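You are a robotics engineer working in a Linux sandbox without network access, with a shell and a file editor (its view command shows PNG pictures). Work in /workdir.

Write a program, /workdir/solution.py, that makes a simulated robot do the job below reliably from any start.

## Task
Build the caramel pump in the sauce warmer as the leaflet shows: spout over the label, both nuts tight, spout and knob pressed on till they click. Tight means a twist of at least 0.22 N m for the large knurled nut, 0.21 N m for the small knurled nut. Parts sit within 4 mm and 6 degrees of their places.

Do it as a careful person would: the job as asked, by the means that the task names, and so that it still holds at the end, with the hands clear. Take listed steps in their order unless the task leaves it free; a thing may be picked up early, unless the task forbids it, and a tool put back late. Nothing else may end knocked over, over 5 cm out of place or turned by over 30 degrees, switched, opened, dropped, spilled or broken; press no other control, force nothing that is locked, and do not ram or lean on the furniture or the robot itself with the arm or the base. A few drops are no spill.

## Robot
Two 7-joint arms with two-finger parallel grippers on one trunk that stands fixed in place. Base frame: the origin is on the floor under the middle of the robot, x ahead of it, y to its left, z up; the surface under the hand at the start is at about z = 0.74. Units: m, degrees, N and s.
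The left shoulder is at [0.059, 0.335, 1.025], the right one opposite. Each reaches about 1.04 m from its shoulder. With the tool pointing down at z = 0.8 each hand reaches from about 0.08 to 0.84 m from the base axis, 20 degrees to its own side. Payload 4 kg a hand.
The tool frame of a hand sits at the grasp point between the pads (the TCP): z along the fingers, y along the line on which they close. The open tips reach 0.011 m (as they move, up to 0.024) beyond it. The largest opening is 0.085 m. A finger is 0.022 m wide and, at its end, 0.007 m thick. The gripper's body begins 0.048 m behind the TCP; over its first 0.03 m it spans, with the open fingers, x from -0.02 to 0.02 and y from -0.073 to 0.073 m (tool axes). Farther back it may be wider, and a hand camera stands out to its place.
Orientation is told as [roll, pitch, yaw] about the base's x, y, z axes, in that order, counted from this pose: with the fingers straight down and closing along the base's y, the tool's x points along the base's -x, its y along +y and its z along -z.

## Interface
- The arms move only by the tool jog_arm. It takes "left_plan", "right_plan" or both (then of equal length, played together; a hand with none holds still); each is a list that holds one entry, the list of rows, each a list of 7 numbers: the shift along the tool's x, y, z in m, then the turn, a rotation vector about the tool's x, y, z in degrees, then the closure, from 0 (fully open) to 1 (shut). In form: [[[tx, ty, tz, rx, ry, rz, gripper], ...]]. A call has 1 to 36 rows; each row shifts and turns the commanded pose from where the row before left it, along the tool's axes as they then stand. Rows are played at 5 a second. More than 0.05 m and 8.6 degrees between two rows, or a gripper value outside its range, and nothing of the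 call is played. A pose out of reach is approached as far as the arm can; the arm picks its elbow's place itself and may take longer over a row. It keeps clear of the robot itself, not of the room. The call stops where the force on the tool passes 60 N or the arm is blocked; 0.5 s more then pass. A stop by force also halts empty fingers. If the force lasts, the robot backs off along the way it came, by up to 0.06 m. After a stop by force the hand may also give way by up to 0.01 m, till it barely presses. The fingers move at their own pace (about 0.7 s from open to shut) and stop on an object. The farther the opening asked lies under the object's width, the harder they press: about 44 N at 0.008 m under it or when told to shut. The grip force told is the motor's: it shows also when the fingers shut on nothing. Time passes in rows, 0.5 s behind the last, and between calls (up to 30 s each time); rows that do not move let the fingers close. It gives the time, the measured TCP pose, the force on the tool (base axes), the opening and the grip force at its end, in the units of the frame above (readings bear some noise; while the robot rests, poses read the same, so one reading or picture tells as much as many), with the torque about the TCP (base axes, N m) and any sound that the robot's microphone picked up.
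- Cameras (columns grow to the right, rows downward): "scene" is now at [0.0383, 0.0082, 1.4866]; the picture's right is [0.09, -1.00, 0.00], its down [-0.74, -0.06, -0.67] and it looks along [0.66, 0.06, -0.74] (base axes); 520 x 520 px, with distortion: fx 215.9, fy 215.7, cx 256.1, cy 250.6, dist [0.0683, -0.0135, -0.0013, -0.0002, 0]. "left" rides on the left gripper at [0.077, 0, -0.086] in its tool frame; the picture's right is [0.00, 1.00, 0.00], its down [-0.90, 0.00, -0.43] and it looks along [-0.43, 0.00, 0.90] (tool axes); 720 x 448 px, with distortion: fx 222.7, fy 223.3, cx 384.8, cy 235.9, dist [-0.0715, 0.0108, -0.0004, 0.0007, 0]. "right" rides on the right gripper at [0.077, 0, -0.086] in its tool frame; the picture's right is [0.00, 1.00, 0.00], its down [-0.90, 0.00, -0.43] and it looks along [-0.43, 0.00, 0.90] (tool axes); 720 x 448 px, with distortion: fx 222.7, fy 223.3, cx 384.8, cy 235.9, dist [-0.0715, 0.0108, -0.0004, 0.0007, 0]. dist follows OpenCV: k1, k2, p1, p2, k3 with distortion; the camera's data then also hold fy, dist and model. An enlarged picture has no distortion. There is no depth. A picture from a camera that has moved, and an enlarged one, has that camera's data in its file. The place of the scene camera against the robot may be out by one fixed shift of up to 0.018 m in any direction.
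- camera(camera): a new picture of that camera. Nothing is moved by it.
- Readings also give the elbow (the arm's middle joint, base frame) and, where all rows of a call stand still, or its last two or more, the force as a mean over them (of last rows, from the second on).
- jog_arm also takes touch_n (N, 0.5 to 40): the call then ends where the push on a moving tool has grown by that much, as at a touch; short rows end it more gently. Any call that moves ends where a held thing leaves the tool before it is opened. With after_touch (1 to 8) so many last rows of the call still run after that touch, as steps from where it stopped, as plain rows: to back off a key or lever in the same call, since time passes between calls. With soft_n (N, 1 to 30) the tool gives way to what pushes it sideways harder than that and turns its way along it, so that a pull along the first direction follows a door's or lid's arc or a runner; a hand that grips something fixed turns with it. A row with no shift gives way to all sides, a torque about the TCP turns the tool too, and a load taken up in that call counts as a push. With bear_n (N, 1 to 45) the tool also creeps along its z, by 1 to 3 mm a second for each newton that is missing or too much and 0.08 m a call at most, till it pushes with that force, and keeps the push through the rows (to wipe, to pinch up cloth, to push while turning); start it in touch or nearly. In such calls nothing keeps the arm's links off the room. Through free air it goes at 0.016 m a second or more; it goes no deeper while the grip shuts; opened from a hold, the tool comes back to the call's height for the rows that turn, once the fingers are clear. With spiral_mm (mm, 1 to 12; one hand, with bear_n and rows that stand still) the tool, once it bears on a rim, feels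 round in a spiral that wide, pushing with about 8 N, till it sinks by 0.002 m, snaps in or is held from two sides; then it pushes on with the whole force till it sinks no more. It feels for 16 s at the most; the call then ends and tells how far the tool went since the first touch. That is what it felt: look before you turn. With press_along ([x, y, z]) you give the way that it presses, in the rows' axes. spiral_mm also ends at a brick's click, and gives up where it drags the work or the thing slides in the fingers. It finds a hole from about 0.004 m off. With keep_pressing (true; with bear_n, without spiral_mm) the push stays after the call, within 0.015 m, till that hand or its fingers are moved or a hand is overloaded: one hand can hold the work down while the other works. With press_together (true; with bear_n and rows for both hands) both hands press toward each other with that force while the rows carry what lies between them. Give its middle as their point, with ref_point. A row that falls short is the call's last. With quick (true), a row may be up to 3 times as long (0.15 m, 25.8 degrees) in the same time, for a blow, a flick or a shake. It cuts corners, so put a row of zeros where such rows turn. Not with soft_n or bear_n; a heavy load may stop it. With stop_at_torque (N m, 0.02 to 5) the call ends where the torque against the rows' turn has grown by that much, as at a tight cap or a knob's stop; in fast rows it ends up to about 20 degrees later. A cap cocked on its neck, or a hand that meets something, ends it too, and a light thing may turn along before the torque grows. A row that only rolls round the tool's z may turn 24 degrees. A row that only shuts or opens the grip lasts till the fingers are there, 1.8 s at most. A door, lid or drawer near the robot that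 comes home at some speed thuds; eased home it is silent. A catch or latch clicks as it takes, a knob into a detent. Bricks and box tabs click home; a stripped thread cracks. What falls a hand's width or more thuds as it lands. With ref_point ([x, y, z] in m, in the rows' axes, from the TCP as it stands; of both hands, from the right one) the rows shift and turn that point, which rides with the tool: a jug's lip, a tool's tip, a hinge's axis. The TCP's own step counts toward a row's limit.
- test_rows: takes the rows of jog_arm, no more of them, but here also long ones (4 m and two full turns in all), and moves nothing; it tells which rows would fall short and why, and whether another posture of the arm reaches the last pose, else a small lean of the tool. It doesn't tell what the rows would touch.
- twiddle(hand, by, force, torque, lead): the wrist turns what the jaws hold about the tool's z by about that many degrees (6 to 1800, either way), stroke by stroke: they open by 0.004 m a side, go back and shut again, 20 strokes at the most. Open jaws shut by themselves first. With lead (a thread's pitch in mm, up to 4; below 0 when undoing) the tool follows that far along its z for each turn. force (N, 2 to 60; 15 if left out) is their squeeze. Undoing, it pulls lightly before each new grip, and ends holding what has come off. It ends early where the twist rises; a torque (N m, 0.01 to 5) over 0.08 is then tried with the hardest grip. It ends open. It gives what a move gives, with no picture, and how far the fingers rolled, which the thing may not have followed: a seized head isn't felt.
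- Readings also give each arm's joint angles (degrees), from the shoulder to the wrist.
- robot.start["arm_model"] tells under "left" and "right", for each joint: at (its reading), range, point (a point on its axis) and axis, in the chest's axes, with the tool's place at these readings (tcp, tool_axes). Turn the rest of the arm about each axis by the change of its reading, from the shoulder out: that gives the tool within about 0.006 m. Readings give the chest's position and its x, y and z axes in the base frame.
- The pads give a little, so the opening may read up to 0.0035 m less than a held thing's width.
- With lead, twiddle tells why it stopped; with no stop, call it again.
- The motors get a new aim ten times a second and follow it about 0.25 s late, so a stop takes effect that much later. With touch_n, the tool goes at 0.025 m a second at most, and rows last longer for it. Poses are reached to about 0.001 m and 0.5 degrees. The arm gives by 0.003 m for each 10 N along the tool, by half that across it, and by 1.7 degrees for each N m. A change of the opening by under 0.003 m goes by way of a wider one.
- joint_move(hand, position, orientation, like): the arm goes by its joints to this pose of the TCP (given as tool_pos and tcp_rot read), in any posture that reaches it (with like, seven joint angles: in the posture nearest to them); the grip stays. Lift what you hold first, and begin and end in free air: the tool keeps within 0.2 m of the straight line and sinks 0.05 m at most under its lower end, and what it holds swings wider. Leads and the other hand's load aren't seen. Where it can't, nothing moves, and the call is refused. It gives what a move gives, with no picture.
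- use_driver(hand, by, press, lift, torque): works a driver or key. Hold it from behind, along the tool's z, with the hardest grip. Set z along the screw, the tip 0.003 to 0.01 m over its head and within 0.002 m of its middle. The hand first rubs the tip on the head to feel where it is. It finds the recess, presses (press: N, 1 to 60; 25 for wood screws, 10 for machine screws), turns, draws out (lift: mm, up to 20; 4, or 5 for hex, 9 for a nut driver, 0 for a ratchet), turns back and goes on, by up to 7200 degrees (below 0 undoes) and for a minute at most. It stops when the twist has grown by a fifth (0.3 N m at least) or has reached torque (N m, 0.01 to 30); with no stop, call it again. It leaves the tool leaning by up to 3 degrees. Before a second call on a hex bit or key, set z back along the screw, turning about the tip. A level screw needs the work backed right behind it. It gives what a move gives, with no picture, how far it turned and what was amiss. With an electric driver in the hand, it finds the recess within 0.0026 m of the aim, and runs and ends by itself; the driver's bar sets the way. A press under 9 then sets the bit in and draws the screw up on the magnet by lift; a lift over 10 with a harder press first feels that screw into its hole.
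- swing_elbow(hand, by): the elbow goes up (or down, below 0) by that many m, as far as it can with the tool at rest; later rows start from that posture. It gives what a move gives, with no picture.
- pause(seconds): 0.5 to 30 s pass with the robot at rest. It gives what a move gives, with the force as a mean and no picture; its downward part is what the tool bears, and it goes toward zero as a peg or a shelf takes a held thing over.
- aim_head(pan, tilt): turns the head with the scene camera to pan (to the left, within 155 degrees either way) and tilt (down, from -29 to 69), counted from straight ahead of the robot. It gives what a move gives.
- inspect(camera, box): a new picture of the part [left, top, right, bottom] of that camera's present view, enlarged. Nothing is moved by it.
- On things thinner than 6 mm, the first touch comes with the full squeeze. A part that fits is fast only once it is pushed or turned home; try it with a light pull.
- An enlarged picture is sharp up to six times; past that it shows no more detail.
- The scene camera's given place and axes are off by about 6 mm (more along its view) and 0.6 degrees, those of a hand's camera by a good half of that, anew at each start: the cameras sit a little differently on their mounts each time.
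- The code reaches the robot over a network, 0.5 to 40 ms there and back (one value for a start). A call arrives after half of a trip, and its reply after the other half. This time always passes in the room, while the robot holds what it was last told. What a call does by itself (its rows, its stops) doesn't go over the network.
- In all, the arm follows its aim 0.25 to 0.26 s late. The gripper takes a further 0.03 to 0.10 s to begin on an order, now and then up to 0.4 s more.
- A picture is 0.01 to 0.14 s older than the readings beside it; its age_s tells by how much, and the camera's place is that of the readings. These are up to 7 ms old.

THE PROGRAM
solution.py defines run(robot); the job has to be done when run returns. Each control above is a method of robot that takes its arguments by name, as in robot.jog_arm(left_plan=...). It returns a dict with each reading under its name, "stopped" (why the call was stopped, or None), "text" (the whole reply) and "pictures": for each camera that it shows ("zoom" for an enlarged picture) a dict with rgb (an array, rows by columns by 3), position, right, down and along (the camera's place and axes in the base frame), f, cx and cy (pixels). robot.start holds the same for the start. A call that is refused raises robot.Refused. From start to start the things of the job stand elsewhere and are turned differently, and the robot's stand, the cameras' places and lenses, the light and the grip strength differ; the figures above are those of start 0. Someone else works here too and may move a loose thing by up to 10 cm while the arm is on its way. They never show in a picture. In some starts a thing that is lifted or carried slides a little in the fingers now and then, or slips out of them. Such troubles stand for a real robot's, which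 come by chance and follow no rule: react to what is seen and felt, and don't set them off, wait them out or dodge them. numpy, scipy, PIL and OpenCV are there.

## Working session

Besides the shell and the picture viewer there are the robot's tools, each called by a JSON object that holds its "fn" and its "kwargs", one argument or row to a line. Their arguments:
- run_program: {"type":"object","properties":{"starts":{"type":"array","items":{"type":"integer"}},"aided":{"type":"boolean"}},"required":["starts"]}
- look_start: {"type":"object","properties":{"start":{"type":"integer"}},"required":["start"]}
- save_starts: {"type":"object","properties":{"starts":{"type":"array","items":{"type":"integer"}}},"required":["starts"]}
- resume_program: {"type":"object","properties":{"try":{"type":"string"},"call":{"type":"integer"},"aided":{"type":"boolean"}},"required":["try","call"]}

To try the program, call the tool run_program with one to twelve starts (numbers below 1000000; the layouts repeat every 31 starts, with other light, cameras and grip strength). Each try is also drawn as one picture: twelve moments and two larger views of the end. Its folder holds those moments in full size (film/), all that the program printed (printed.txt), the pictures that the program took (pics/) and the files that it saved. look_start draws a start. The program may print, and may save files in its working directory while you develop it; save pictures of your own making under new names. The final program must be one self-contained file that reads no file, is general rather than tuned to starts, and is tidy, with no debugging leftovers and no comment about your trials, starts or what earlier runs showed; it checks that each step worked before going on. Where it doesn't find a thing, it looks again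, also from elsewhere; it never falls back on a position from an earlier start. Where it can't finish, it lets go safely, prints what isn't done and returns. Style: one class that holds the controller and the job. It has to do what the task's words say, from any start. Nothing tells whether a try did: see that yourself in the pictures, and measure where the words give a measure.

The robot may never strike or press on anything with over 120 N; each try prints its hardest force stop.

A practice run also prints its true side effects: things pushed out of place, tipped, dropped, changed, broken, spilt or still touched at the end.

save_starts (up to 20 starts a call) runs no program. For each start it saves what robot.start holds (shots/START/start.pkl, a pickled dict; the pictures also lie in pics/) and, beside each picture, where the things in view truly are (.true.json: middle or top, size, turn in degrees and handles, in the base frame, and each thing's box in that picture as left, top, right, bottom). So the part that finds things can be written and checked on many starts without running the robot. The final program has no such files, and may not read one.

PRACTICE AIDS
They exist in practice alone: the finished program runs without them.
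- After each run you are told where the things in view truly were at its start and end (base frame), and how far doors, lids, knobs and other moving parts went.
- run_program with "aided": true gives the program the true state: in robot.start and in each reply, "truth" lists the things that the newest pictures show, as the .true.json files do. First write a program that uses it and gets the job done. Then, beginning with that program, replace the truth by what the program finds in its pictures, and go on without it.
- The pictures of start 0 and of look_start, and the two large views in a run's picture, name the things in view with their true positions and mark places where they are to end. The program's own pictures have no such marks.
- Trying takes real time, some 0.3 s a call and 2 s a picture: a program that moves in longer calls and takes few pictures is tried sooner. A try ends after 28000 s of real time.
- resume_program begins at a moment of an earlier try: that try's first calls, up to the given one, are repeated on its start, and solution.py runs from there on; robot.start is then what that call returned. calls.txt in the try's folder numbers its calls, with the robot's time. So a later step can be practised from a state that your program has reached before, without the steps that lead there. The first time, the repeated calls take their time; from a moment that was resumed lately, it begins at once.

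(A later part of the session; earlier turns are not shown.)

```bash
cd /workdir && cat > tab2.py <<'E'
import json,glob,pickle,sys,collections
by=collections.defaultdict(list)
for s in list(range(31)):
    th={}
    for c in ['scene','left','right']:
        try: d=json.load(open(f'shots/{s}/pics/000_{c}.true.json'))
        except: continue
        for t in d['things']:
            th[(t['name'],tuple(t['centre']))]=t
    for k,t in th.items(): by[t['name']].append((s,t))
for n,l in by.items():
    print('==',n,l[0][1]['size'])
    print('  '+' | '.join(f"{s}:{t['centre'][0]:.2f},{t['centre'][1]:.2f},{t['centre'][2]:.3f},{t['yaw']:.0f}"+(f",T{t['tilt']}" if t['tilt'] else '') for s,t in l))
E
python3 tab2.py; python3 -c "
import cv2,scipy,numpy,PIL;print(cv2.__version__,scipy.__version__,numpy.__version__,PIL.__version__)
import pkgutil;print([m.name for m in pkgutil.iter_modules() if 'site-packages' in str(m.module_finder)])"
```

```text
== sauce well [0.056, 0.13, 0.094]
  0:0.41,0.07,0.787,-169 | 1:0.63,0.08,0.787,40 | 2:0.42,0.04,0.787,-160 | 3:0.50,0.12,0.787,-93 | 4:0.45,-0.01,0.787,-9 | 5:0.52,0.01,0.787,-49 | 6:0.66,0.12,0.787,-179 | 7:0.45,0.28,0.787,-45 | 8:0.77,0.15,0.787,-180 | 9:0.38,-0.15,0.787,136 | 10:0.60,0.05,0.787,-106 | 11:0.60,0.07,0.787,99 | 12:0.44,0.17,0.787,-140 | 13:0.64,0.26,0.787,89 | 14:0.39,-0.08,0.787,-118 | 15:0.46,0.21,0.787,42 | 16:0.47,0.10,0.787,-73 | 17:0.67,0.08,0.787,-18 | 18:0.54,0.15,0.787,-93 | 19:0.70,0.11,0.787,46 | 20:0.57,0.11,0.787,-169 | 21:0.61,0.19,0.787,-101 | 22:0.65,-0.03,0.787,10 | 23:0.56,0.16,0.787,-107 | 24:0.65,0.21,0.787,-13 | 25:0.52,0.04,0.787,97 | 26:0.67,0.21,0.787,-156 | 27:0.61,-0.01,0.787,-51 | 28:0.62,0.18,0.787,-65 | 29:0.49,0.14,0.787,-101 | 30:0.54,0.11,0.787,9
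== pump body [0.048, 0.122, 0.113]
  0:0.55,0.44,0.796,-117 | 1:0.46,0.02,0.796,-120 | 2:0.67,0.28,0.796,-100 | 3:0.63,0.24,0.796,88 | 4:0.51,0.11,0.796,-79 | 5:0.61,0.19,0.796,12 | 6:0.54,0.26,0.796,-71 | 7:0.60,0.19,0.796,156 | 8:0.46,0.14,0.796,110 | 9:0.63,0.10,0.796,-135 | 10:0.43,0.10,0.796,-97 | 11:0.54,0.19,0.796,13 | 12:0.68,0.21,0.796,5 | 13:0.46,0.20,0.796,-158 | 14:0.67,0.23,0.796,166 | 15:0.64,0.18,0.796,-85 | 16:0.66,0.12,0.796,-107 | 17:0.61,0.23,0.796,98 | 18:0.70,0.21,0.796,-64 | 19:0.55,0.13,0.796,-85 | 20:0.73,0.14,0.796,166 | 21:0.46,0.25,0.796,-5 | 22:0.46,0.06,0.796,67 | 23:0.69,0.35,0.796,-24 | 24:0.65,0.38,0.796,-146 | 25:0.44,0.20,0.796,8 | 26:0.61,0.33,0.796,-73 | 27:0.41,0.20,0.796,-122 | 28:0.65,0.37,0.796,-55 | 29:0.59,0.26,0.796,79 | 30:0.59,0.24,0.796,87
== large valve ball [0.018, 0.018, 0.018]
  0:0.45,-0.09,0.749,60 | 1:0.64,-0.19,0.749,92 | 3:0.56,-0.39,0.757,-136,T9 | 4:0.41,-0.28,0.757,-177 | 5:0.56,-0.14,0.749,119 | 6:0.74,-0.26,0.749,90 | 7:0.78,-0.34,0.749,-156 | 8:0.48,0.06,0.749,-29 | 9:0.46,-0.25,0.749,60 | 10:0.67,-0.27,0.749,139 | 11:0.80,-0.44,0.749,163 | 12:0.45,0.05,0.749,-127 | 13:0.47,0.00,0.749,-122 | 14:0.66,-0.07,0.761,60 | 15:0.69,0.12,0.749,-118 | 16:0.45,-0.11,0.749,-91 | 17:0.78,-0.30,0.749,96 | 18:0.53,0.08,0.749,99 | 19:0.64,-0.39,0.749,-66 | 20:0.48,0.10,0.749,81 | 21:0.63,-0.06,0.749,117 | 22:0.79,-0.24,0.749,-53 | 23:0.51,0.03,0.749,131 | 24:0.44,0.15,0.749,132 | 25:0.70,0.03,0.749,-39 | 26:0.44,-0.29,0.749,5 | 27:0.83,-0.33,0.749,-94 | 28:0.77,-0.24,0.749,-88 | 29:0.45,0.05,0.749,96 | 30:0.49,-0.02,0.749,21
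== small valve ball [0.013, 0.013, 0.013]
  0:0.75,-0.21,0.746,-148 | 1:0.43,-0.51,0.758,-26 | 2:0.49,-0.29,0.746,-124 | 3:0.67,0.11,0.746,42 | 4:0.48,-0.12,0.746,-107 | 5:0.49,-0.47,0.746,129 | 6:0.62,-0.35,0.746,-19 | 7:0.73,-0.14,0.746,-135 | 9:0.35,-0.54,0.746,-41 | 10:0.52,-0.11,0.746,36 | 11:0.45,-0.03,0.746,123 | 13:0.59,-0.27,0.746,162 | 14:0.59,-0.23,0.746,-99 | 18:0.45,0.01,0.746,156 | 19:0.60,-0.30,0.754,-117 | 20:0.69,-0.24,0.746,160 | 21:0.68,-0.33,0.746,-171 | 22:0.43,-0.20,0.746,15 | 23:0.72,-0.33,0.746,-172 | 24:0.63,-0.24,0.746,0 | 26:0.77,-0.07,0.746,-153 | 27:0.50,-0.18,0.746,-61 | 28:0.62,-0.29,0.746,-118 | 30:0.54,-0.17,0.746,74
== pump spring [0.024, 0.023, 0.055]
  0:0.39,-0.18,0.767,-170 | 1:0.76,-0.31,0.767,29 | 2:0.83,-0.30,0.767,-86 | 3:0.64,-0.09,0.767,156 | 4:0.74,-0.27,0.767,-130 | 5:0.68,-0.28,0.752,89,T90 | 6:0.70,-0.30,0.767,-159 | 7:0.62,-0.46,0.767,-155 | 8:0.43,-0.38,0.752,-87,T90 | 9:0.63,-0.31,0.767,-175 | 10:0.45,-0.38,0.767,-126 | 11:0.83,-0.23,0.767,127 | 12:0.51,-0.12,0.775,-128 | 13:0.57,-0.02,0.767,-65 | 14:0.82,-0.30,0.767,-176 | 15:0.72,-0.06,0.767,133 | 16:0.60,-0.42,0.767,-107 | 17:0.64,-0.29,0.767,-8 | 18:0.49,-0.44,0.767,13 | 19:0.49,-0.29,0.752,-91,T90 | 20:0.87,-0.32,0.767,-151 | 21:0.69,-0.16,0.767,178 | 22:0.52,-0.37,0.752,105,T90 | 23:0.68,-0.53,0.767,153 | 24:0.70,-0.29,0.767,61 | 25:0.75,-0.07,0.767,-78 | 26:0.64,-0.17,0.767,-57 | 27:0.45,-0.53,0.767,152 | 28:0.42,0.02,0.767,-158 | 29:0.45,-0.12,0.767,15 | 30:0.39,-0.40,0.752,-59,T90
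== pump plunger [0.025, 0.025, 0.088]
  0:0.64,-0.25,0.784,129 | 1:0.45,-0.42,0.784,119 | 2:0.88,-0.19,0.784,-124 | 3:0.67,-0.17,0.784,-77 | 4:0.64,-0.24,0.784,-88 | 5:0.47,-0.24,0.784,-148 | 6:0.79,-0.09,0.784,-87 | 7:0.87,-0.15,0.784,131 | 8:0.65,-0.21,0.784,15 | 9:0.76,-0.18,0.784,89 | 10:0.46,-0.26,0.784,13 | 11:0.67,-0.36,0.784,-140 | 12:0.42,-0.14,0.784,-9 | 13:0.48,-0.16,0.792,-95 | 14:0.79,-0.22,0.784,-174 | 15:0.71,-0.28,0.784,93 | 16:0.54,-0.51,0.784,-34 | 17:0.69,-0.26,0.784,150 | 18:0.46,-0.14,0.784,176 | 19:0.44,-0.20,0.784,132 | 20:0.58,-0.14,0.749,-82,T96 | 21:0.68,-0.08,0.784,161 | 22:0.46,-0.12,0.784,-5 | 23:0.69,-0.27,0.784,-173 | 24:0.44,-0.18,0.784,-19 | 25:0.62,-0.28,0.784,-43 | 26:0.73,-0.03,0.784,6 | 27:0.41,-0.25,0.784,-10 | 28:0.72,-0.06,0.784,93 | 29:0.60,-0.21,0.749,27,T96 | 30:0.92,-0.24,0.784,-30
== pump cover [0.056, 0.13, 0.01]
  0:0.56,0.22,0.745,-97 | 1:0.57,0.30,0.745,92 | 2:0.54,0.41,0.745,-144 | 3:0.51,0.45,0.745,16 | 4:0.62,0.33,0.745,-179 | 5:0.62,0.37,0.745,15 | 6:0.48,0.41,0.745,89 | 7:0.70,0.17,0.745,177 | 8:0.62,0.28,0.745,52 | 9:0.44,0.17,0.745,55 | 10:0.58,0.32,0.745,44 | 11:0.52,0.36,0.745,-96 | 12:0.53,0.33,0.745,86 | 13:0.56,0.47,0.745,-143 | 14:0.49,0.37,0.745,-50 | 15:0.59,0.39,0.745,138 | 16:0.52,0.39,0.745,162 | 17:0.41,0.00,0.745,-62 | 18:0.50,0.29,0.745,29 | 19:0.65,0.31,0.745,134 | 20:0.65,0.29,0.745,-160 | 21:0.62,0.39,0.745,-20 | 22:0.60,0.15,0.745,-143 | 23:0.55,0.37,0.745,-156 | 24:0.50,0.33,0.745,-146 | 25:0.67,0.13,0.745,15 | 26:0.47,0.18,0.745,-3 | 27:0.66,0.17,0.745,-95 | 28:0.39,0.16,0.745,56 | 29:0.53,0.41,0.745,-115 | 30:0.56,0.35,0.745,-121
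== portion collar [0.024, 0.024, 0.012]
  0:0.74,-0.05,0.746,-73 | 0:0.59,-0.14,0.746,-7 | 1:0.84,-0.23,0.746,-125 | 1:0.42,-0.51,0.746,-50 | 2:0.68,-0.44,0.746,-35 | 2:0.69,-0.23,0.746,12 | 3:0.67,-0.27,0.746,56 | 3:0.71,-0.42,0.746,-125 | 4:0.77,-0.21,0.746,17 | 4:0.66,-0.14,0.746,-24 | 5:0.51,-0.19,0.746,111 | 5:0.84,-0.48,0.746,146 | 6:0.76,-0.19,0.746,-16 | 6:0.62,-0.44,0.746,112 | 7:0.45,0.01,0.746,55 | 7:0.62,-0.28,0.746,-80 | 8:0.70,-0.29,0.746,71 | 8:0.71,-0.17,0.746,167 | 9:0.77,-0.39,0.746,-31 | 9:0.73,-0.44,0.746,-86 | 10:0.79,-0.50,0.746,-158 | 10:0.84,-0.24,0.746,-112 | 11:0.58,-0.15,0.746,-60 | 11:0.49,-0.40,0.746,-159 | 12:0.78,-0.08,0.746,-49 | 12:0.66,-0.16,0.746,-132 | 13:0.53,0.06,0.746,-67 | 13:0.45,0.02,0.746,89 | 14:0.43,-0.23,0.746,-82 | 14:0.75,-0.41,0.746,-132 | 15:0.76,-0.28,0.746,-95 | 15:0.60,-0.28,0.746,-10 | 16:0.73,-0.15,0.746,154 | 16:0.73,0.01,0.746,91 | 17:0.76,-0.20,0.746,162 | 17:0.83,-0.33,0.746,157 | 18:0.69,-0.41,0.746,89 | 18:0.70,-0.21,0.746,146 | 19:0.77,-0.38,0.746,68 | 19:0.42,-0.14,0.746,69 | 20:0.84,-0.27,0.746,-67 | 20:0.56,-0.53,0.746,-123 | 21:0.43,-0.20,0.746,-106 | 21:0.68,-0.44,0.746,56 | 22:0.77,-0.51,0.746,28 | 22:0.60,-0.50,0.746,88 | 23:0.49,-0.05,0.746,-90 | 23:0.72,-0.12,0.746,41 | 24:0.67,-0.04,0.746,-153 | 24:0.64,-0.32,0.746,38 | 25:0.62,-0.21,0.746,-132 | 25:0.69,-0.29,0.746,-132 | 26:0.86,-0.27,0.746,171 | 26:0.60,-0.48,0.746,115 | 27:0.49,-0.10,0.746,5 | 27:0.83,-0.59,0.746,122 | 28:0.81,-0.01,0.746,-99 | 28:0.75,-0.15,0.746,-94 | 29:0.56,0.05,0.746,156 | 29:0.64,-0.22,0.746,10 | 30:0.75,-0.37,0.746,2 | 30:0.66,-0.16,0.746,-178
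== large knurled nut [0.044, 0.042, 0.018]
  0:0.86,-0.21,0.749,-64 | 1:0.91,-0.28,0.749,-27 | 2:0.73,0.20,0.749,53 | 3:0.80,-0.10,0.749,132 | 4:0.79,-0.46,0.749,168 | 5:0.75,-0.19,0.749,-114 | 6:0.66,-0.14,0.749,-109 | 7:0.62,-0.15,0.749,65 | 8:0.57,-0.17,0.749,97 | 9:0.71,-0.31,0.749,-99 | 10:0.73,-0.49,0.749,-164 | 11:0.43,-0.26,0.749,124 | 12:0.64,-0.09,0.749,61 | 13:0.79,-0.07,0.749,-13 | 14:0.86,-0.10,0.749,-150 | 15:0.47,-0.01,0.749,-100 | 16:0.35,-0.10,0.749,123 | 17:0.49,-0.19,0.749,90 | 18:0.47,-0.30,0.749,9 | 19:0.47,-0.02,0.749,-109 | 20:0.50,-0.09,0.749,79 | 21:0.44,-0.00,0.749,55 | 22:0.76,-0.22,0.749,116 | 23:0.67,0.14,0.749,136 | 24:0.63,-0.14,0.749,31 | 25:0.43,-0.34,0.749,161 | 26:0.44,-0.07,0.749,-136 | 27:0.66,-0.44,0.749,-75 | 28:0.66,-0.09,0.749,36 | 29:0.78,-0.17,0.749,2 | 30:0.65,0.05,0.749,-149
== small knurled nut [0.031, 0.029, 0.018]
  0:0.66,-0.11,0.749,-123 | 1:0.69,-0.46,0.749,4 | 2:0.74,0.11,0.749,-67 | 3:0.41,0.01,0.749,22 | 4:0.58,-0.24,0.749,-22 | 5:0.74,-0.36,0.749,136 | 6:0.47,-0.02,0.749,-163 | 7:0.39,-0.14,0.749,165 | 8:0.88,-0.12,0.749,-73 | 9:0.45,-0.31,0.749,96 | 10:0.93,-0.22,0.749,-152 | 11:0.68,-0.43,0.749,117 | 12:0.52,-0.05,0.749,-167 | 13:0.78,0.04,0.749,56 | 14:0.59,-0.53,0.749,-34 | 15:0.80,-0.07,0.749,137 | 16:0.42,-0.10,0.749,105 | 17:0.39,-0.15,0.749,69 | 18:0.87,-0.30,0.749,-50 | 19:0.40,-0.31,0.749,175 | 20:0.65,-0.41,0.749,108 | 21:0.62,-0.15,0.749,-127 | 22:0.55,-0.61,0.749,-55 | 23:0.66,-0.35,0.749,106 | 24:0.46,0.09,0.749,74 | 25:0.77,-0.28,0.749,-109 | 26:0.65,-0.04,0.749,162 | 27:0.70,-0.37,0.749,-156 | 28:0.34,-0.12,0.749,36 | 29:0.39,-0.44,0.749,-9 | 30:0.55,-0.47,0.749,167
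== pump spout [0.021, 0.1, 0.065]
  0:0.68,-0.36,0.749,128,T97 | 1:0.70,-0.36,0.749,-176,T97 | 2:0.44,-0.14,0.749,-156,T97 | 3:0.42,-0.11,0.749,-173,T97 | 4:0.58,-0.44,0.749,10,T97 | 5:0.77,-0.33,0.749,50,T97 | 6:0.80,-0.35,0.749,-54,T97 | 7:0.62,-0.37,0.749,178,T97 | 8:0.43,-0.18,0.752,3,T80 | 9:0.60,-0.41,0.749,125,T97 | 10:0.76,-0.27,0.749,170,T97 | 11:0.85,-0.39,0.749,-59,T97 | 12:0.46,-0.46,0.749,24,T97 | 13:0.87,-0.22,0.749,34,T97 | 14:0.69,-0.20,0.749,-148,T97 | 15:0.47,-0.29,0.751,178,T102 | 16:0.75,-0.33,0.749,100,T97 | 17:0.66,-0.58,0.749,112,T97 | 18:0.74,-0.44,0.749,122,T97 | 19:0.88,-0.27,0.749,-129,T97 | 20:0.81,-0.46,0.749,-82,T97 | 21:0.59,-0.34,0.749,122,T97 | 22:0.75,-0.31,0.749,-80,T97 | 23:0.82,-0.45,0.749,117,T97 | 24:0.81,-0.20,0.749,48,T97 | 25:0.48,-0.58,0.749,-134,T97 | 26:0.72,-0.36,0.749,-86,T97 | 27:0.58,-0.64,0.749,-71,T97 | 28:0.70,-0.28,0.749,143,T97 | 29:0.71,-0.37,0.749,6,T97 | 30:0.80,-0.24,0.749,-28,T97
== brown pump knob [0.038, 0.038, 0.024]
  0:0.82,-0.10,0.752,34 | 1:0.41,-0.23,0.752,-144 | 2:0.68,-0.36,0.752,16 | 3:0.76,-0.30,0.752,81 | 4:0.70,-0.33,0.752,14 | 5:0.66,-0.51,0.752,-100 | 6:0.65,-0.23,0.752,169 | 7:0.78,-0.21,0.752,71 | 8:0.66,-0.35,0.752,55 | 9:0.82,-0.48,0.752,50 | 10:0.66,-0.35,0.752,-99 | 11:0.73,-0.23,0.752,94 | 12:0.75,-0.34,0.752,-177 | 13:0.71,0.03,0.752,123 | 14:0.64,-0.37,0.752,34 | 15:0.70,-0.21,0.752,144 | 16:0.62,-0.36,0.752,8 | 17:0.85,-0.42,0.752,88 | 18:0.79,-0.18,0.752,97 | 19:0.69,-0.24,0.752,-140 | 20:0.74,-0.27,0.752,-40 | 21:0.74,-0.25,0.752,-84 | 22:0.66,-0.34,0.752,11 | 23:0.82,-0.17,0.752,-159 | 24:0.66,-0.42,0.752,36 | 25:0.82,-0.46,0.752,-63 | 26:0.70,-0.23,0.752,-169 | 27:0.46,-0.28,0.752,-111 | 28:0.49,-0.01,0.752,55 | 29:0.43,-0.29,0.752,18 | 30:0.77,-0.11,0.752,63
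== drying board [0.27, 0.07, 0.027]
  0:0.53,-0.23,0.753,-90 | 1:0.57,-0.38,0.753,-90 | 2:0.57,-0.28,0.753,-90 | 3:0.56,-0.32,0.753,-99 | 4:0.43,-0.30,0.753,-92 | 5:0.60,-0.31,0.753,-91 | 6:0.53,-0.28,0.753,-90 | 7:0.53,-0.28,0.753,-90 | 8:0.48,-0.28,0.753,-87 | 9:0.53,-0.42,0.753,-90 | 10:0.57,-0.38,0.753,-90 | 11:0.57,-0.33,0.753,-90 | 12:0.54,-0.23,0.753,-90 | 13:0.46,-0.15,0.753,-80 | 14:0.53,-0.33,0.753,-90 | 15:0.42,-0.20,0.753,-94 | 16:0.53,-0.33,0.753,-90 | 17:0.53,-0.38,0.753,-90 | 18:0.57,-0.28,0.753,-90 | 19:0.57,-0.32,0.753,-89 | 20:0.57,-0.33,0.753,-90 | 21:0.53,-0.23,0.753,-90 | 22:0.46,-0.45,0.753,-83 | 23:0.57,-0.28,0.753,-90 | 24:0.53,-0.23,0.753,-90 | 25:0.53,-0.38,0.753,-90 | 26:0.53,-0.23,0.753,-90 | 27:0.57,-0.42,0.753,-90 | 28:0.53,-0.23,0.753,-90 | 29:0.53,-0.33,0.753,-90 | 30:0.41,-0.29,0.753,-62
== leaflet [0.42, 0.193, 0.265]
  1:0.88,0.05,0.873,-87 | 3:0.83,0.25,0.873,-90 | 4:0.82,0.24,0.873,-97 | 5:0.81,0.24,0.873,-92 | 12:0.83,0.35,0.873,-91 | 13:0.85,0.36,0.873,-95 | 20:0.90,0.21,0.873,-88 | 21:0.84,0.34,0.873,-92 | 28:0.87,0.24,0.873,-100
4.12.0 1.16.1 2.3.5 12.3.0
['OpenGL', 'PIL', 'absl', 'etils', 'fsspec', 'glfw', 'importlib_resources', 'mujoco', 'numpy', 'scipy', 'typing_extensions', 'zipp']
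```

```bash
mkdir -p /workdir/dev && cd /workdir && cat > dev/lib0.py <<'E'
import numpy as np, cv2, pickle, time
from scipy.spatial.transform import Rotation as Rot
R0=np.diag([-1.,1.,-1.])
def rpy(r,p,y): return Rot.from_euler('xyz',[r,p,y],degrees=True).as_matrix()@R0
class Ctl:
    def __init__(s,robot):
        s.r=robot; s.last=robot.start; s.g={'left':0.,'right':0.}
    def pose(s,h):
        return np.array(s.last[h+'_tool_pos']), rpy(*s.last[h+'_tcp_rot'])
    def do(s,name,**k):
        out=getattr(s.r,name)(**k)
        if 'left_tool_pos' in out: s.last=out
        if out.get('stopped'): print(name,'STOPPED',out['stopped'])
        return out
    def rows(s,p0,Ra,p1,Rb,g,step=0.04,ang=8):
        rv=Rot.from_matrix(Ra.T@Rb).as_rotvec()
        n=int(max(1,np.ceil(np.linalg.norm(p1-p0)/step),np.ceil(np.degrees(np.linalg.norm(rv))/ang)))
        rows=[];R=Ra
        for i in range(n):
            rows.append([*map(float,R.T@(p1-p0)/n),*map(float,np.degrees(rv)/n),float(g)])
            R=R@Rot.from_rotvec(rv/n).as_matrix()
        return rows
    def move(s,h,p,R=None,g=None,step=0.04,ang=8,**k):
        p0,Ra=s.pose(h)
        if R is None: R=Ra
        if g is not None: s.g[h]=g
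        rows=s.rows(p0,Ra,np.array(p,float),R,s.g[h],step,ang)
        for i in range(0,len(rows),36):
            out=s.do('jog_arm',**{h+'_plan':[rows[i:i+36]]},**k)
            if out['stopped']: break
        return out
def project(pic,P):
    d=np.atleast_2d(P)-np.array(pic['position'])
    x=d@np.array(pic['right']);y=d@np.array(pic['down']);z=d@np.array(pic['along'])
    x=x/z;y=y/z
    if pic.get('dist') is not None:
        k1,k2,p1,p2,k3=pic['dist'];r2=x*x+y*y;f=1+k1*r2+k2*r2*r2+k3*r2**3
        x,y=x*f+2*p1*x*y+p2*(r2+2*x*x),y*f+p1*(r2+2*y*y)+2*p2*x*y
    return np.stack([pic['f']*x+pic['cx'],pic.get('fy',pic['f'])*y+pic['cy']],-1)
E
cat dev/lib0.py > solution.py; cat >> solution.py <<'E'
def run(robot):
    import os
    print(os.getcwd(), os.listdir('.'))
    c=Ctl(robot)
    print(robot.start.keys())
    print(robot.start.get('truth'))
    t=time.time()
    o=c.move('left',[0.50,0.33,1.0],rpy(0,-35,0))
    print(time.time()-t,o['text'],o.keys(),o['pictures'].keys())
    t=time.time()
    o=c.do('camera',camera='left');print(time.time()-t,o['text'],o.keys())
    pic=o['pictures']['left']
    uv=project(pic,[0.79,0.328,0.873])[0];print(uv)
    u,v=map(int,uv)
    for box in ([u-140,v-100,u+140,v+100],[u-140,v-100,u,v+5],[u,v-100,u+140,v+5],[u-140,v-5,u,v+100],[u,v-5,u+140,v+100]):
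        t=time.time()
        o=c.do('inspect',camera='left',box=box);print(time.time()-t,o['text'],{k:(v.shape if k=='rgb' else v) for k,v in o['pictures']['zoom'].items()})
    o=c.do('inspect',camera='scene',box=[140,170,400,340]);print(o['text'])
E
```

```text
(no output)
```

{"fn": "run_program", "kwargs": {
  "starts": [0],
  "aided": true
}}

```text
start 0: the program ran to its end; ended at 2 s after 8 calls; force stops 0; side effects: none; picture: runs/004_start0/film.png
truly, at the start (base frame, m): sauce well middle [0.406, 0.068, 0.787], turned -169.0 degrees; pump body middle [0.546, 0.436, 0.796], turned -117.0 degrees; large valve ball middle [0.453, -0.092, 0.749], turned 60.0 degrees; small valve ball middle [0.747, -0.206, 0.746], turned -148.0 degrees; pump spring middle [0.391, -0.178, 0.767], turned -170.0 degrees; pump plunger middle [0.642, -0.25, 0.784], turned 129.0 degrees; pump cover middle [0.564, 0.218, 0.745], turned -97.0 degrees; portion collar middle [0.739, -0.046, 0.746], turned -73.0 degrees; portion collar middle [0.591, -0.137, 0.746], turned -7.0 degrees; large knurled nut middle [0.859, -0.206, 0.749], turned -64.0 degrees; small knurled nut middle [0.661, -0.106, 0.749], turned -123.0 degrees; pump spout middle [0.683, -0.363, 0.749], turned 128.0 degrees; brown pump knob middle [0.818, -0.102, 0.752], turned 34.0 degrees; drying board middle [0.525, -0.225, 0.753], turned -90.0 degrees
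truly, at the end (base frame, m): sauce well middle [0.406, 0.068, 0.787], turned -169.0 degrees; pump body middle [0.546, 0.436, 0.796], turned -117.0 degrees; large valve ball middle [0.453, -0.092, 0.749], turned 60.0 degrees; small valve ball middle [0.747, -0.206, 0.746], turned -148.0 degrees; pump spring middle [0.391, -0.178, 0.767], turned -170.0 degrees; pump plunger middle [0.642, -0.25, 0.784], turned 129.0 degrees; pump cover middle [0.564, 0.218, 0.745], turned -97.0 degrees; portion collar middle [0.739, -0.046, 0.746], turned -73.0 degrees; portion collar middle [0.591, -0.137, 0.746], turned -7.0 degrees; large knurled nut middle [0.859, -0.206, 0.749], turned -64.0 degrees; small knurled nut middle [0.661, -0.106, 0.749], turned -123.0 degrees; pump spout middle [0.683, -0.363, 0.749], turned 128.0 degrees; brown pump knob middle [0.818, -0.102, 0.752], turned 34.0 degrees; drying board middle [0.525, -0.225, 0.753], turned -90.0 degrees; leaflet middle [0.791, 0.328, 0.873], turned -100.0 degrees
85, -0.4834, 1.3507]
left joints allow a turn about the tool's z of: [60.0, -350.0]
chest position: [0.0001, -0.0001, 1.025]
chest axes: [[1.0, 0.0001, 0.0], [-0.0001, 1.0, 0.0], [0.0, 0.0, 1.0]]
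head pan, tilt: [4.9, 48.2] dict_keys(['stopped', 'text', 'time_s', 'left_tool_pos', 'left_tcp_rot', 'left_wrist_force', 'left_wrist_torque', 'left_opening', 'left_finger_force', 'left_joint angles', 'left_elbow', 'right_tool_pos', 'right_tcp_rot', 'right_wrist_force', 'right_wrist_torque', 'right_opening', 'right_finger_force', 'right_joint angles', 'right_elbow', "left joints allow a turn about the tool's z of", 'chest position', 'chest axes', 'head pan, tilt', 'truth', 'pictures']) dict_keys([])
1.2885336875915527 taken dict_keys(['stopped', 'text', 'taken', 'truth', 'pictures'])
[383.4124351  268.65851512]
0.8982946872711182 2.15 times; it has an f, cx and cy of its own {'position': array([0.3875, 0.3331, 1.0303]), 'right': array([ 0.0043,  1.    , -0.0019]), 'down': array([ 4.957e-01, -5.000e-04,  8.686e-01]), 'along': array([ 0.8686, -0.0047, -0.4957]), 'f': 478.3, 'cx': 364.9, 'cy': 150.7, 'age_s': 0.019, 'rgb': (450, 720, 3)}
0.7537000179290771 4.15 times; it has an f, cx and cy of its own {'position': array([0.3874, 0.3331, 1.0303]), 'right': array([ 0.0038,  1.    , -0.0018]), 'down': array([ 4.957e-01, -3.000e-04,  8.686e-01]), 'along': array([ 0.8686, -0.0042, -0.4957]), 'f': 923.6, 'cx': 668.8, 'cy': 291.1, 'age_s': 0.026, 'rgb': (450, 720, 3)}
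0.727362871170044 4.17 times; it has an f, cx and cy of its own {'position': array([0.3874, 0.3331, 1.0303]), 'right': array([ 0.0034,  1.    , -0.0018]), 'down': array([ 4.956e-01, -1.000e-04,  8.686e-01]), 'along': array([ 0.8686, -0.0039, -0.4956]), 'f': 927.8, 'cx': 66.4, 'cy': 291.2, 'age_s': 0.043, 'rgb': (450, 720, 3)}
0.7385361194610596 4.01 times; it has an f, cx and cy of its own {'position': array([0.3874, 0.3331, 1.0303]), 'right': array([ 0.0033,  1.    , -0.0018]), 'down': array([ 0.4955, -0.    ,  0.8687]), 'along': array([ 0.8686, -0.0038, -0.4955]), 'f': 892.9, 'cx': 664.2, 'cy': -108.7, 'age_s': 0.029, 'rgb': (450, 720, 3)}
0.6983625888824463 4.03 times; it has an f, cx and cy of its own {'position': array([0.3875, 0.3329, 1.0301]), 'right': array([ 0.003 ,  1.    , -0.0015]), 'down': array([ 4.955e-01, -2.000e-04,  8.686e-01]), 'along': array([ 0.8686, -0.0033, -0.4955]), 'f': 896.9, 'cx': 70.9, 'cy': -109.2, 'age_s': 0.016, 'rgb': (450, 720, 3)}
2.04 times; it has an f, cx and cy of its own
```

```bash
cd /workdir && ls -R runs/004_start0; cat runs/004_start0/printed.txt | cut -c1-600 | head -40; cat runs/004_start0/calls.txt; ls pics
```

```text
runs/004_start0:
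calls.txt
film
film.png
pics
printed.txt
solution.py

runs/004_start0/film:
00_0s.png
01_0s.png
02_0s.png
03_0s.png
04_0s.png
05_0s.png
06_2s.png
07_2s.png
08_2s.png
09_2s.png
10_2s.png
11_2s.png

runs/004_start0/pics:
000_left.json
000_left.png
000_right.json
000_right.png
000_scene.json
000_scene.png
002_left.json
002_left.png
003_zoom.json
003_zoom.png
004_zoom.json
004_zoom.png
005_zoom.json
005_zoom.png
006_zoom.json
006_zoom.png
007_zoom.json
007_zoom.png
008_zoom.json
008_zoom.png
/workdir/runs/004_start0 ['.link', 'solution.py', 'printed.txt', 'pics']
dict_keys(['stopped', 'text', 'time_s', 'left_tool_pos', 'left_tcp_rot', 'left_wrist_force', 'left_wrist_torque', 'left_opening', 'left_finger_force', 'left_joint angles', 'left_elbow', 'right_tool_pos', 'right_tcp_rot', 'right_wrist_force', 'right_wrist_torque', 'right_opening', 'right_finger_force', 'right_joint angles', 'right_elbow', 'chest position', 'chest axes', 'head pan, tilt', 'truth', 'pictures', 'arm_model'])
[{'name': 'sauce well', 'centre': [0.406, 0.068, 0.787], 'size': [0.056, 0.13, 0.094], 'yaw': -169.0, 'tilt': 0, 'foot_top_z': [0.74, 0.834]}, {'name': 'pump body', 'centre': [0.546, 0.436, 0.796], 'size': [0.048, 0.122, 0.113], 'yaw': -117.0, 'tilt': 0, 'foot_top_z': [0.74, 0.853]}, {'name': 'large valve ball', 'centre': [0.453, -0.092, 0.749], 'size': [0.018, 0.018, 0.018], 'yaw': 60.0, 'tilt': 0, 'foot_top_z': [0.74, 0.758]}, {'name': 'small valve ball', 'centre': [0.747, -0.206, 0.746], 'size': [0.013, 0.013, 0.013], 'yaw': -148.0, 'tilt': 0, 'foot_top_z': [0.74, 0.753]}, {'name': 'pump sp
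1.2153410911560059 time_s: 1.9
left_tool_pos: [0.4995, 0.3328, 1.0037]
left_tcp_rot: [-0.1, -34.8, -0.2]
left_wrist_force: [0.2, -0.2, 0.0]
left_wrist_torque: [0.0, 0.01, 0.02]
left_opening: 0.0851
left_finger_force: 0.1
left_joint angles: [-40.7, 3.3, -40.8, 124.1, 4.9, 18.7, 176.7]
left_elbow: [0.0675, 0.3491, 1.4444]
right_tool_pos: [0.5213, -0.2876, 1.0116]
right_tcp_rot: [0.0, -0.1, 0.0]
right_wrist_force: [0.6, 0.0, 0.3]
right_wrist_torque: [0.02, 0.03, -0.01]
right_opening: 0.0852
right_finger_force: 0.2
right_joint angles: [-33.4, 40.2, -71.9, 82.8, 38.1, 83.9, 141.9]
right_elbow: [0.2785, -0.4834, 1.3507]
left joints allow a turn about the tool's z of: [60.0, -350.0]
chest position: [0.0001, -0.0001, 1.025]
chest axes: [[1.0, 0.0001, 0.0], [-0.0001, 1.0, 0.0], [0.0, 0.0, 1.0]]
head pan, tilt: [4.9, 48.2] dict_keys(['stopped', 'text', 'time_s', 'left_tool_pos', 'left_tcp_rot', 'left_wrist_force', 'left_wrist_torque', 'left_opening', 'left_finger_force', 'left_joint angles', 'left_elbow', 'right_tool_pos', 'right_tcp_rot', 'right_wrist_force', 'right_wrist_torque', 'right_opening', 'right_finger_force', 'right_joint angles', 'right_elbow', "left joints allow a turn about the tool's z of", 'chest position', 'chest axes', 'head pan, tilt', 'truth', 'pictures']) dict_keys([])
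1.2885336875915527 taken dict_keys(['stopped', 'text', 'taken', 'truth', 'pictures'])
[383.4124351  268.65851512]
0.8982946872711182 2.15 times; it has an f, cx and cy of its own {'position': array([0.3875, 0.3331, 1.0303]), 'right': array([ 0.0043,  1.    , -0.0019]), 'down': array([ 4.957e-01, -5.000e-04,  8.686e-01]), 'along': array([ 0.8686, -0.0047, -0.4957]), 'f': 478.3, 'cx': 364.9, 'cy': 150.7, 'age_s': 0.019, 'rgb': (450, 720, 3)}
0.7537000179290771 4.15 times; it has an f, cx and cy of its own {'position': array([0.3874, 0.3331, 1.0303]), 'right': array([ 0.0038,  1.    , -0.0018]), 'down': array([ 4.957e-01, -3.000e-04,  8.686e-01]), 'along': array([ 0.8686, -0.0042, -0.4957]), 'f': 923.6, 'cx': 668.8, 'cy': 291.1, 'age_s': 0.026, 'rgb': (450, 720, 3)}
0.727362871170044 4.17 times; it has an f, cx and cy of its own {'position': array([0.3874, 0.3331, 1.0303]), 'right': array([ 0.0034,  1.    , -0.0018]), 'down': array([ 4.956e-01, -1.000e-04,  8.686e-01]), 'along': array([ 0.8686, -0.0039, -0.4956]), 'f': 927.8, 'cx': 66.4, 'cy': 291.2, 'age_s': 0.043, 'rgb': (450, 720, 3)}
0.7385361194610596 4.01 times; it has an f, cx and cy of its own {'position': array([0.3874, 0.3331, 1.0303]), 'right': array([ 0.0033,  1.    , -0.0018]), 'down': array([ 0.4955, -0.    ,  0.8687]), 'along': array([ 0.8686, -0.0038, -0.4955]), 'f': 892.9, 'cx': 664.2, 'cy': -108.7, 'age_s': 0.029, 'rgb': (450, 720, 3)}
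0.6983625888824463 4.03 times; it has an f, cx and cy of its own {'position': array([0.3875, 0.3329, 1.0301]), 'right': array([ 0.003 ,  1.    , -0.0015]), 'down': array([ 4.955e-01, -2.000e-04,  8.686e-01]), 'along': array([ 0.8686, -0.0033, -0.4955]), 'f': 896.9, 'cx': 70.9, 'cy': -109.2, 'age_s': 0.016, 'rgb': (450, 720, 3)}
2.04 times; it has an f, cx and cy of its own
1 1.9 s jog_arm
2 1.9 s camera
3 1.9 s inspect
4 2.0 s inspect
5 2.0 s inspect
6 2.1 s inspect
7 2.1 s inspect
8 2.1 s inspect
```

View /workdir/runs/004_start0/film.png

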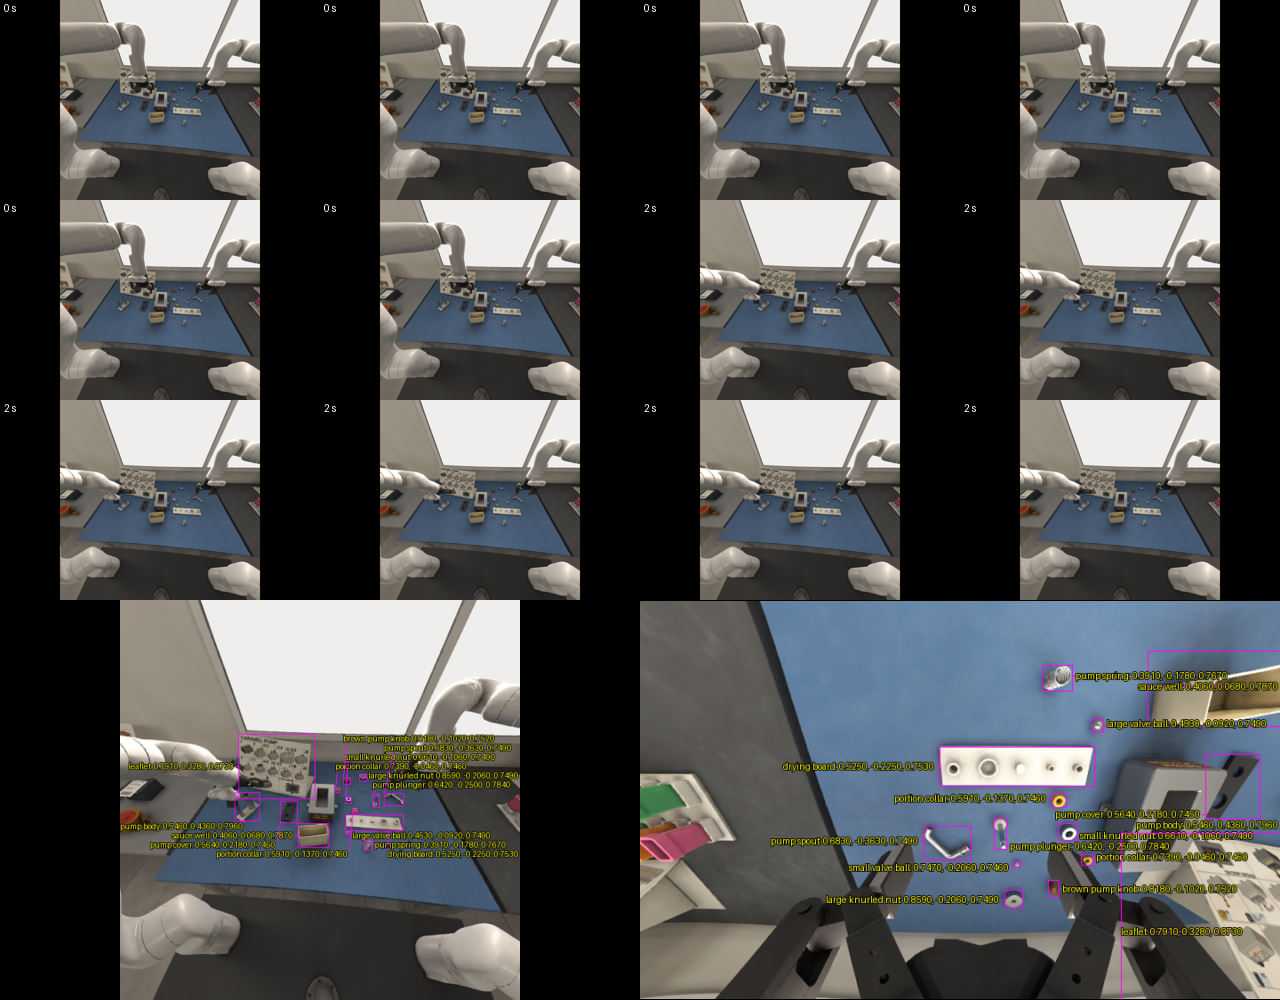

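```bash
cd /workdir && mkdir -p v && python3 -c "
import cv2,numpy as np
r=lambda n:cv2.imread(f'runs/004_start0/pics/{n}_zoom.png')[::-1,::-1]
cv2.imwrite('v/a.png',np.vstack([np.hstack([r('007'),r('006')]),np.hstack([r('005'),r('004')])]))
"
```

```text
(no output)
```

View /workdir/v/a.png

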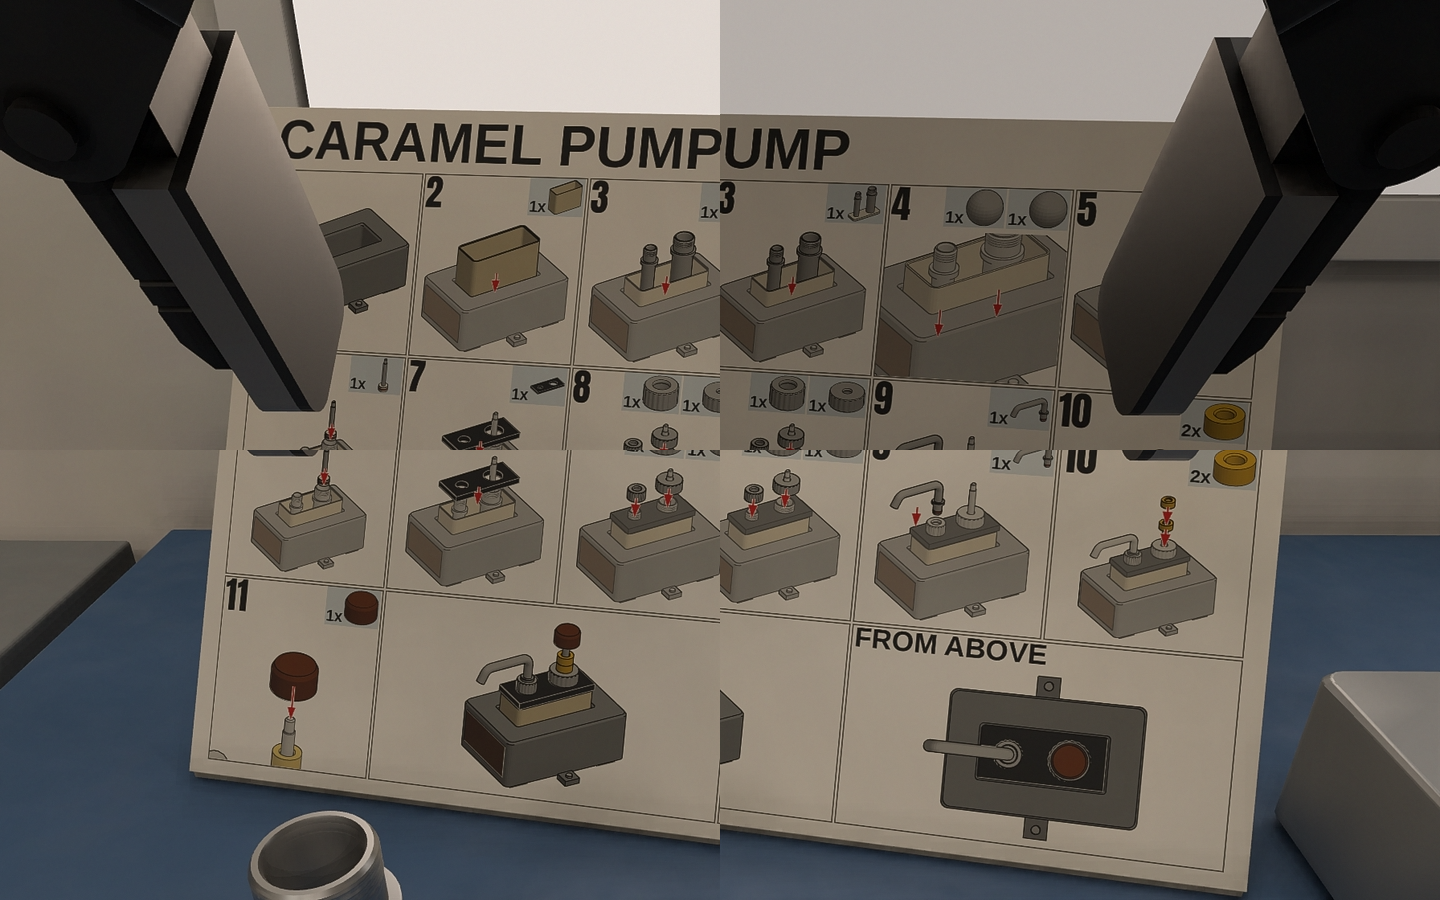

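```bash
cd /workdir && python3 -c "
import cv2,numpy as np
ims=[]
for s in range(32):
    im=cv2.imread(f'shots/{s}/pics/000_scene.png')[110:370,110:430].copy()
    cv2.putText(im,str(s),(3,15),0,0.6,(0,255,255),2);ims.append(im)
rows=[np.hstack(ims[i:i+5]) for i in range(0,30,5)]
cv2.imwrite('v/a.png',np.vstack(rows))
"
cat dev/lib0.py > solution.py; cat >> solution.py <<'E'
def zoomat(c,h,P,size,name,store):
    o=c.do('camera',camera=h) if store.get('pic') is None else None
    if o: store['pic']=o['pictures'][h]
    pic=store['pic']
    uv=project(pic,P)[0]
    d=(np.array(P)-pic['position'])@pic['along']
    w=max(60,size*pic['f']/d*0.8);hh=w*0.625
    box=[int(uv[0]-w),int(uv[1]-hh),int(uv[0]+w),int(uv[1]+hh)]
    try:
        o=c.do('inspect',camera=h,box=box)
    except Exception as e:
        print(name,e);return
    pickle.dump(o['pictures']['zoom'],open(name+'.pkl','wb'))
    cv2.imwrite(name+'.png',o['pictures']['zoom']['rgb'][:,:,::-1])
def look(c,h,P,R,dist,lead=0.0):
    # put the camera so that P lies 'dist' away, 'lead' degrees off its axis away from the fingers
    a=np.radians(25.5-lead)
    d=R@np.array([-np.sin(a),0,np.cos(a)])
    cam=np.array(P)-d*dist
    p=cam-R@np.array([0.077,0,-0.086])
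    c.move(h,p,R); c.do('pause',seconds=0.5)
def run(robot):
    c=Ctl(robot)
    T={}
    for t in robot.start['truth']:
        T[t['name']+('2' if t['name'] in T else '')]=np.array(t['centre'])
    L=np.array([0.791,0.328,0.873]);u=np.array([np.cos(np.radians(-100)),np.sin(np.radians(-100)),0])
    for i,s in enumerate((-0.13,0,0.13)):
        look(c,'left',L+u*s,rpy(0,-50,-10),0.30,15);st={}
        zoomat(c,'left',L+u*s+[0.02,0,0.05],0.14,f'leaf{i}a',st)
        zoomat(c,'left',L+u*s+[-0.03,0,-0.04],0.14,f'leaf{i}b',st)
    c.move('left',[0.45,0.33,1.0],rpy(0,0,0))
    T['warmer']=np.array([0.57,0.03,0.79])
    for n,sz in (('pump body',0.2),('pump cover',0.16),('sauce well',0.2),('warmer',0.3)):
        for k,(pit,lead,dist) in enumerate(((0,25.5,0.25),(-30,10,0.25))):
            look(c,'left',T[n],rpy(0,pit,0),dist,lead);st={}
            zoomat(c,'left',T[n],sz,n.replace(' ','_')+str(k),st)
            c.move('left',c.pose('left')[0]*[1,1,0]+[0,0,1.0])
    c.move('left',[0.45,0.33,1.0],rpy(0,0,0))
    for n in T:
        if n in ('pump body','pump cover','sauce well','warmer'): continue
        sz={'drying board':0.28,'pump spout':0.13,'pump plunger':0.13,'pump spring':0.08}.get(n,0.06)
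        for k,(pit,lead,dist) in enumerate(((0,25.5,0.2),(-25,5,0.25))):
            look(c,'right',T[n],rpy(0,pit,0),dist,lead);st={}
            zoomat(c,'right',T[n],sz,n.replace(' ','_')+str(k),st)
            c.move('right',c.pose('right')[0]*[1,1,0]+[0,0,0.92])
E
```

```text
(no output)
```

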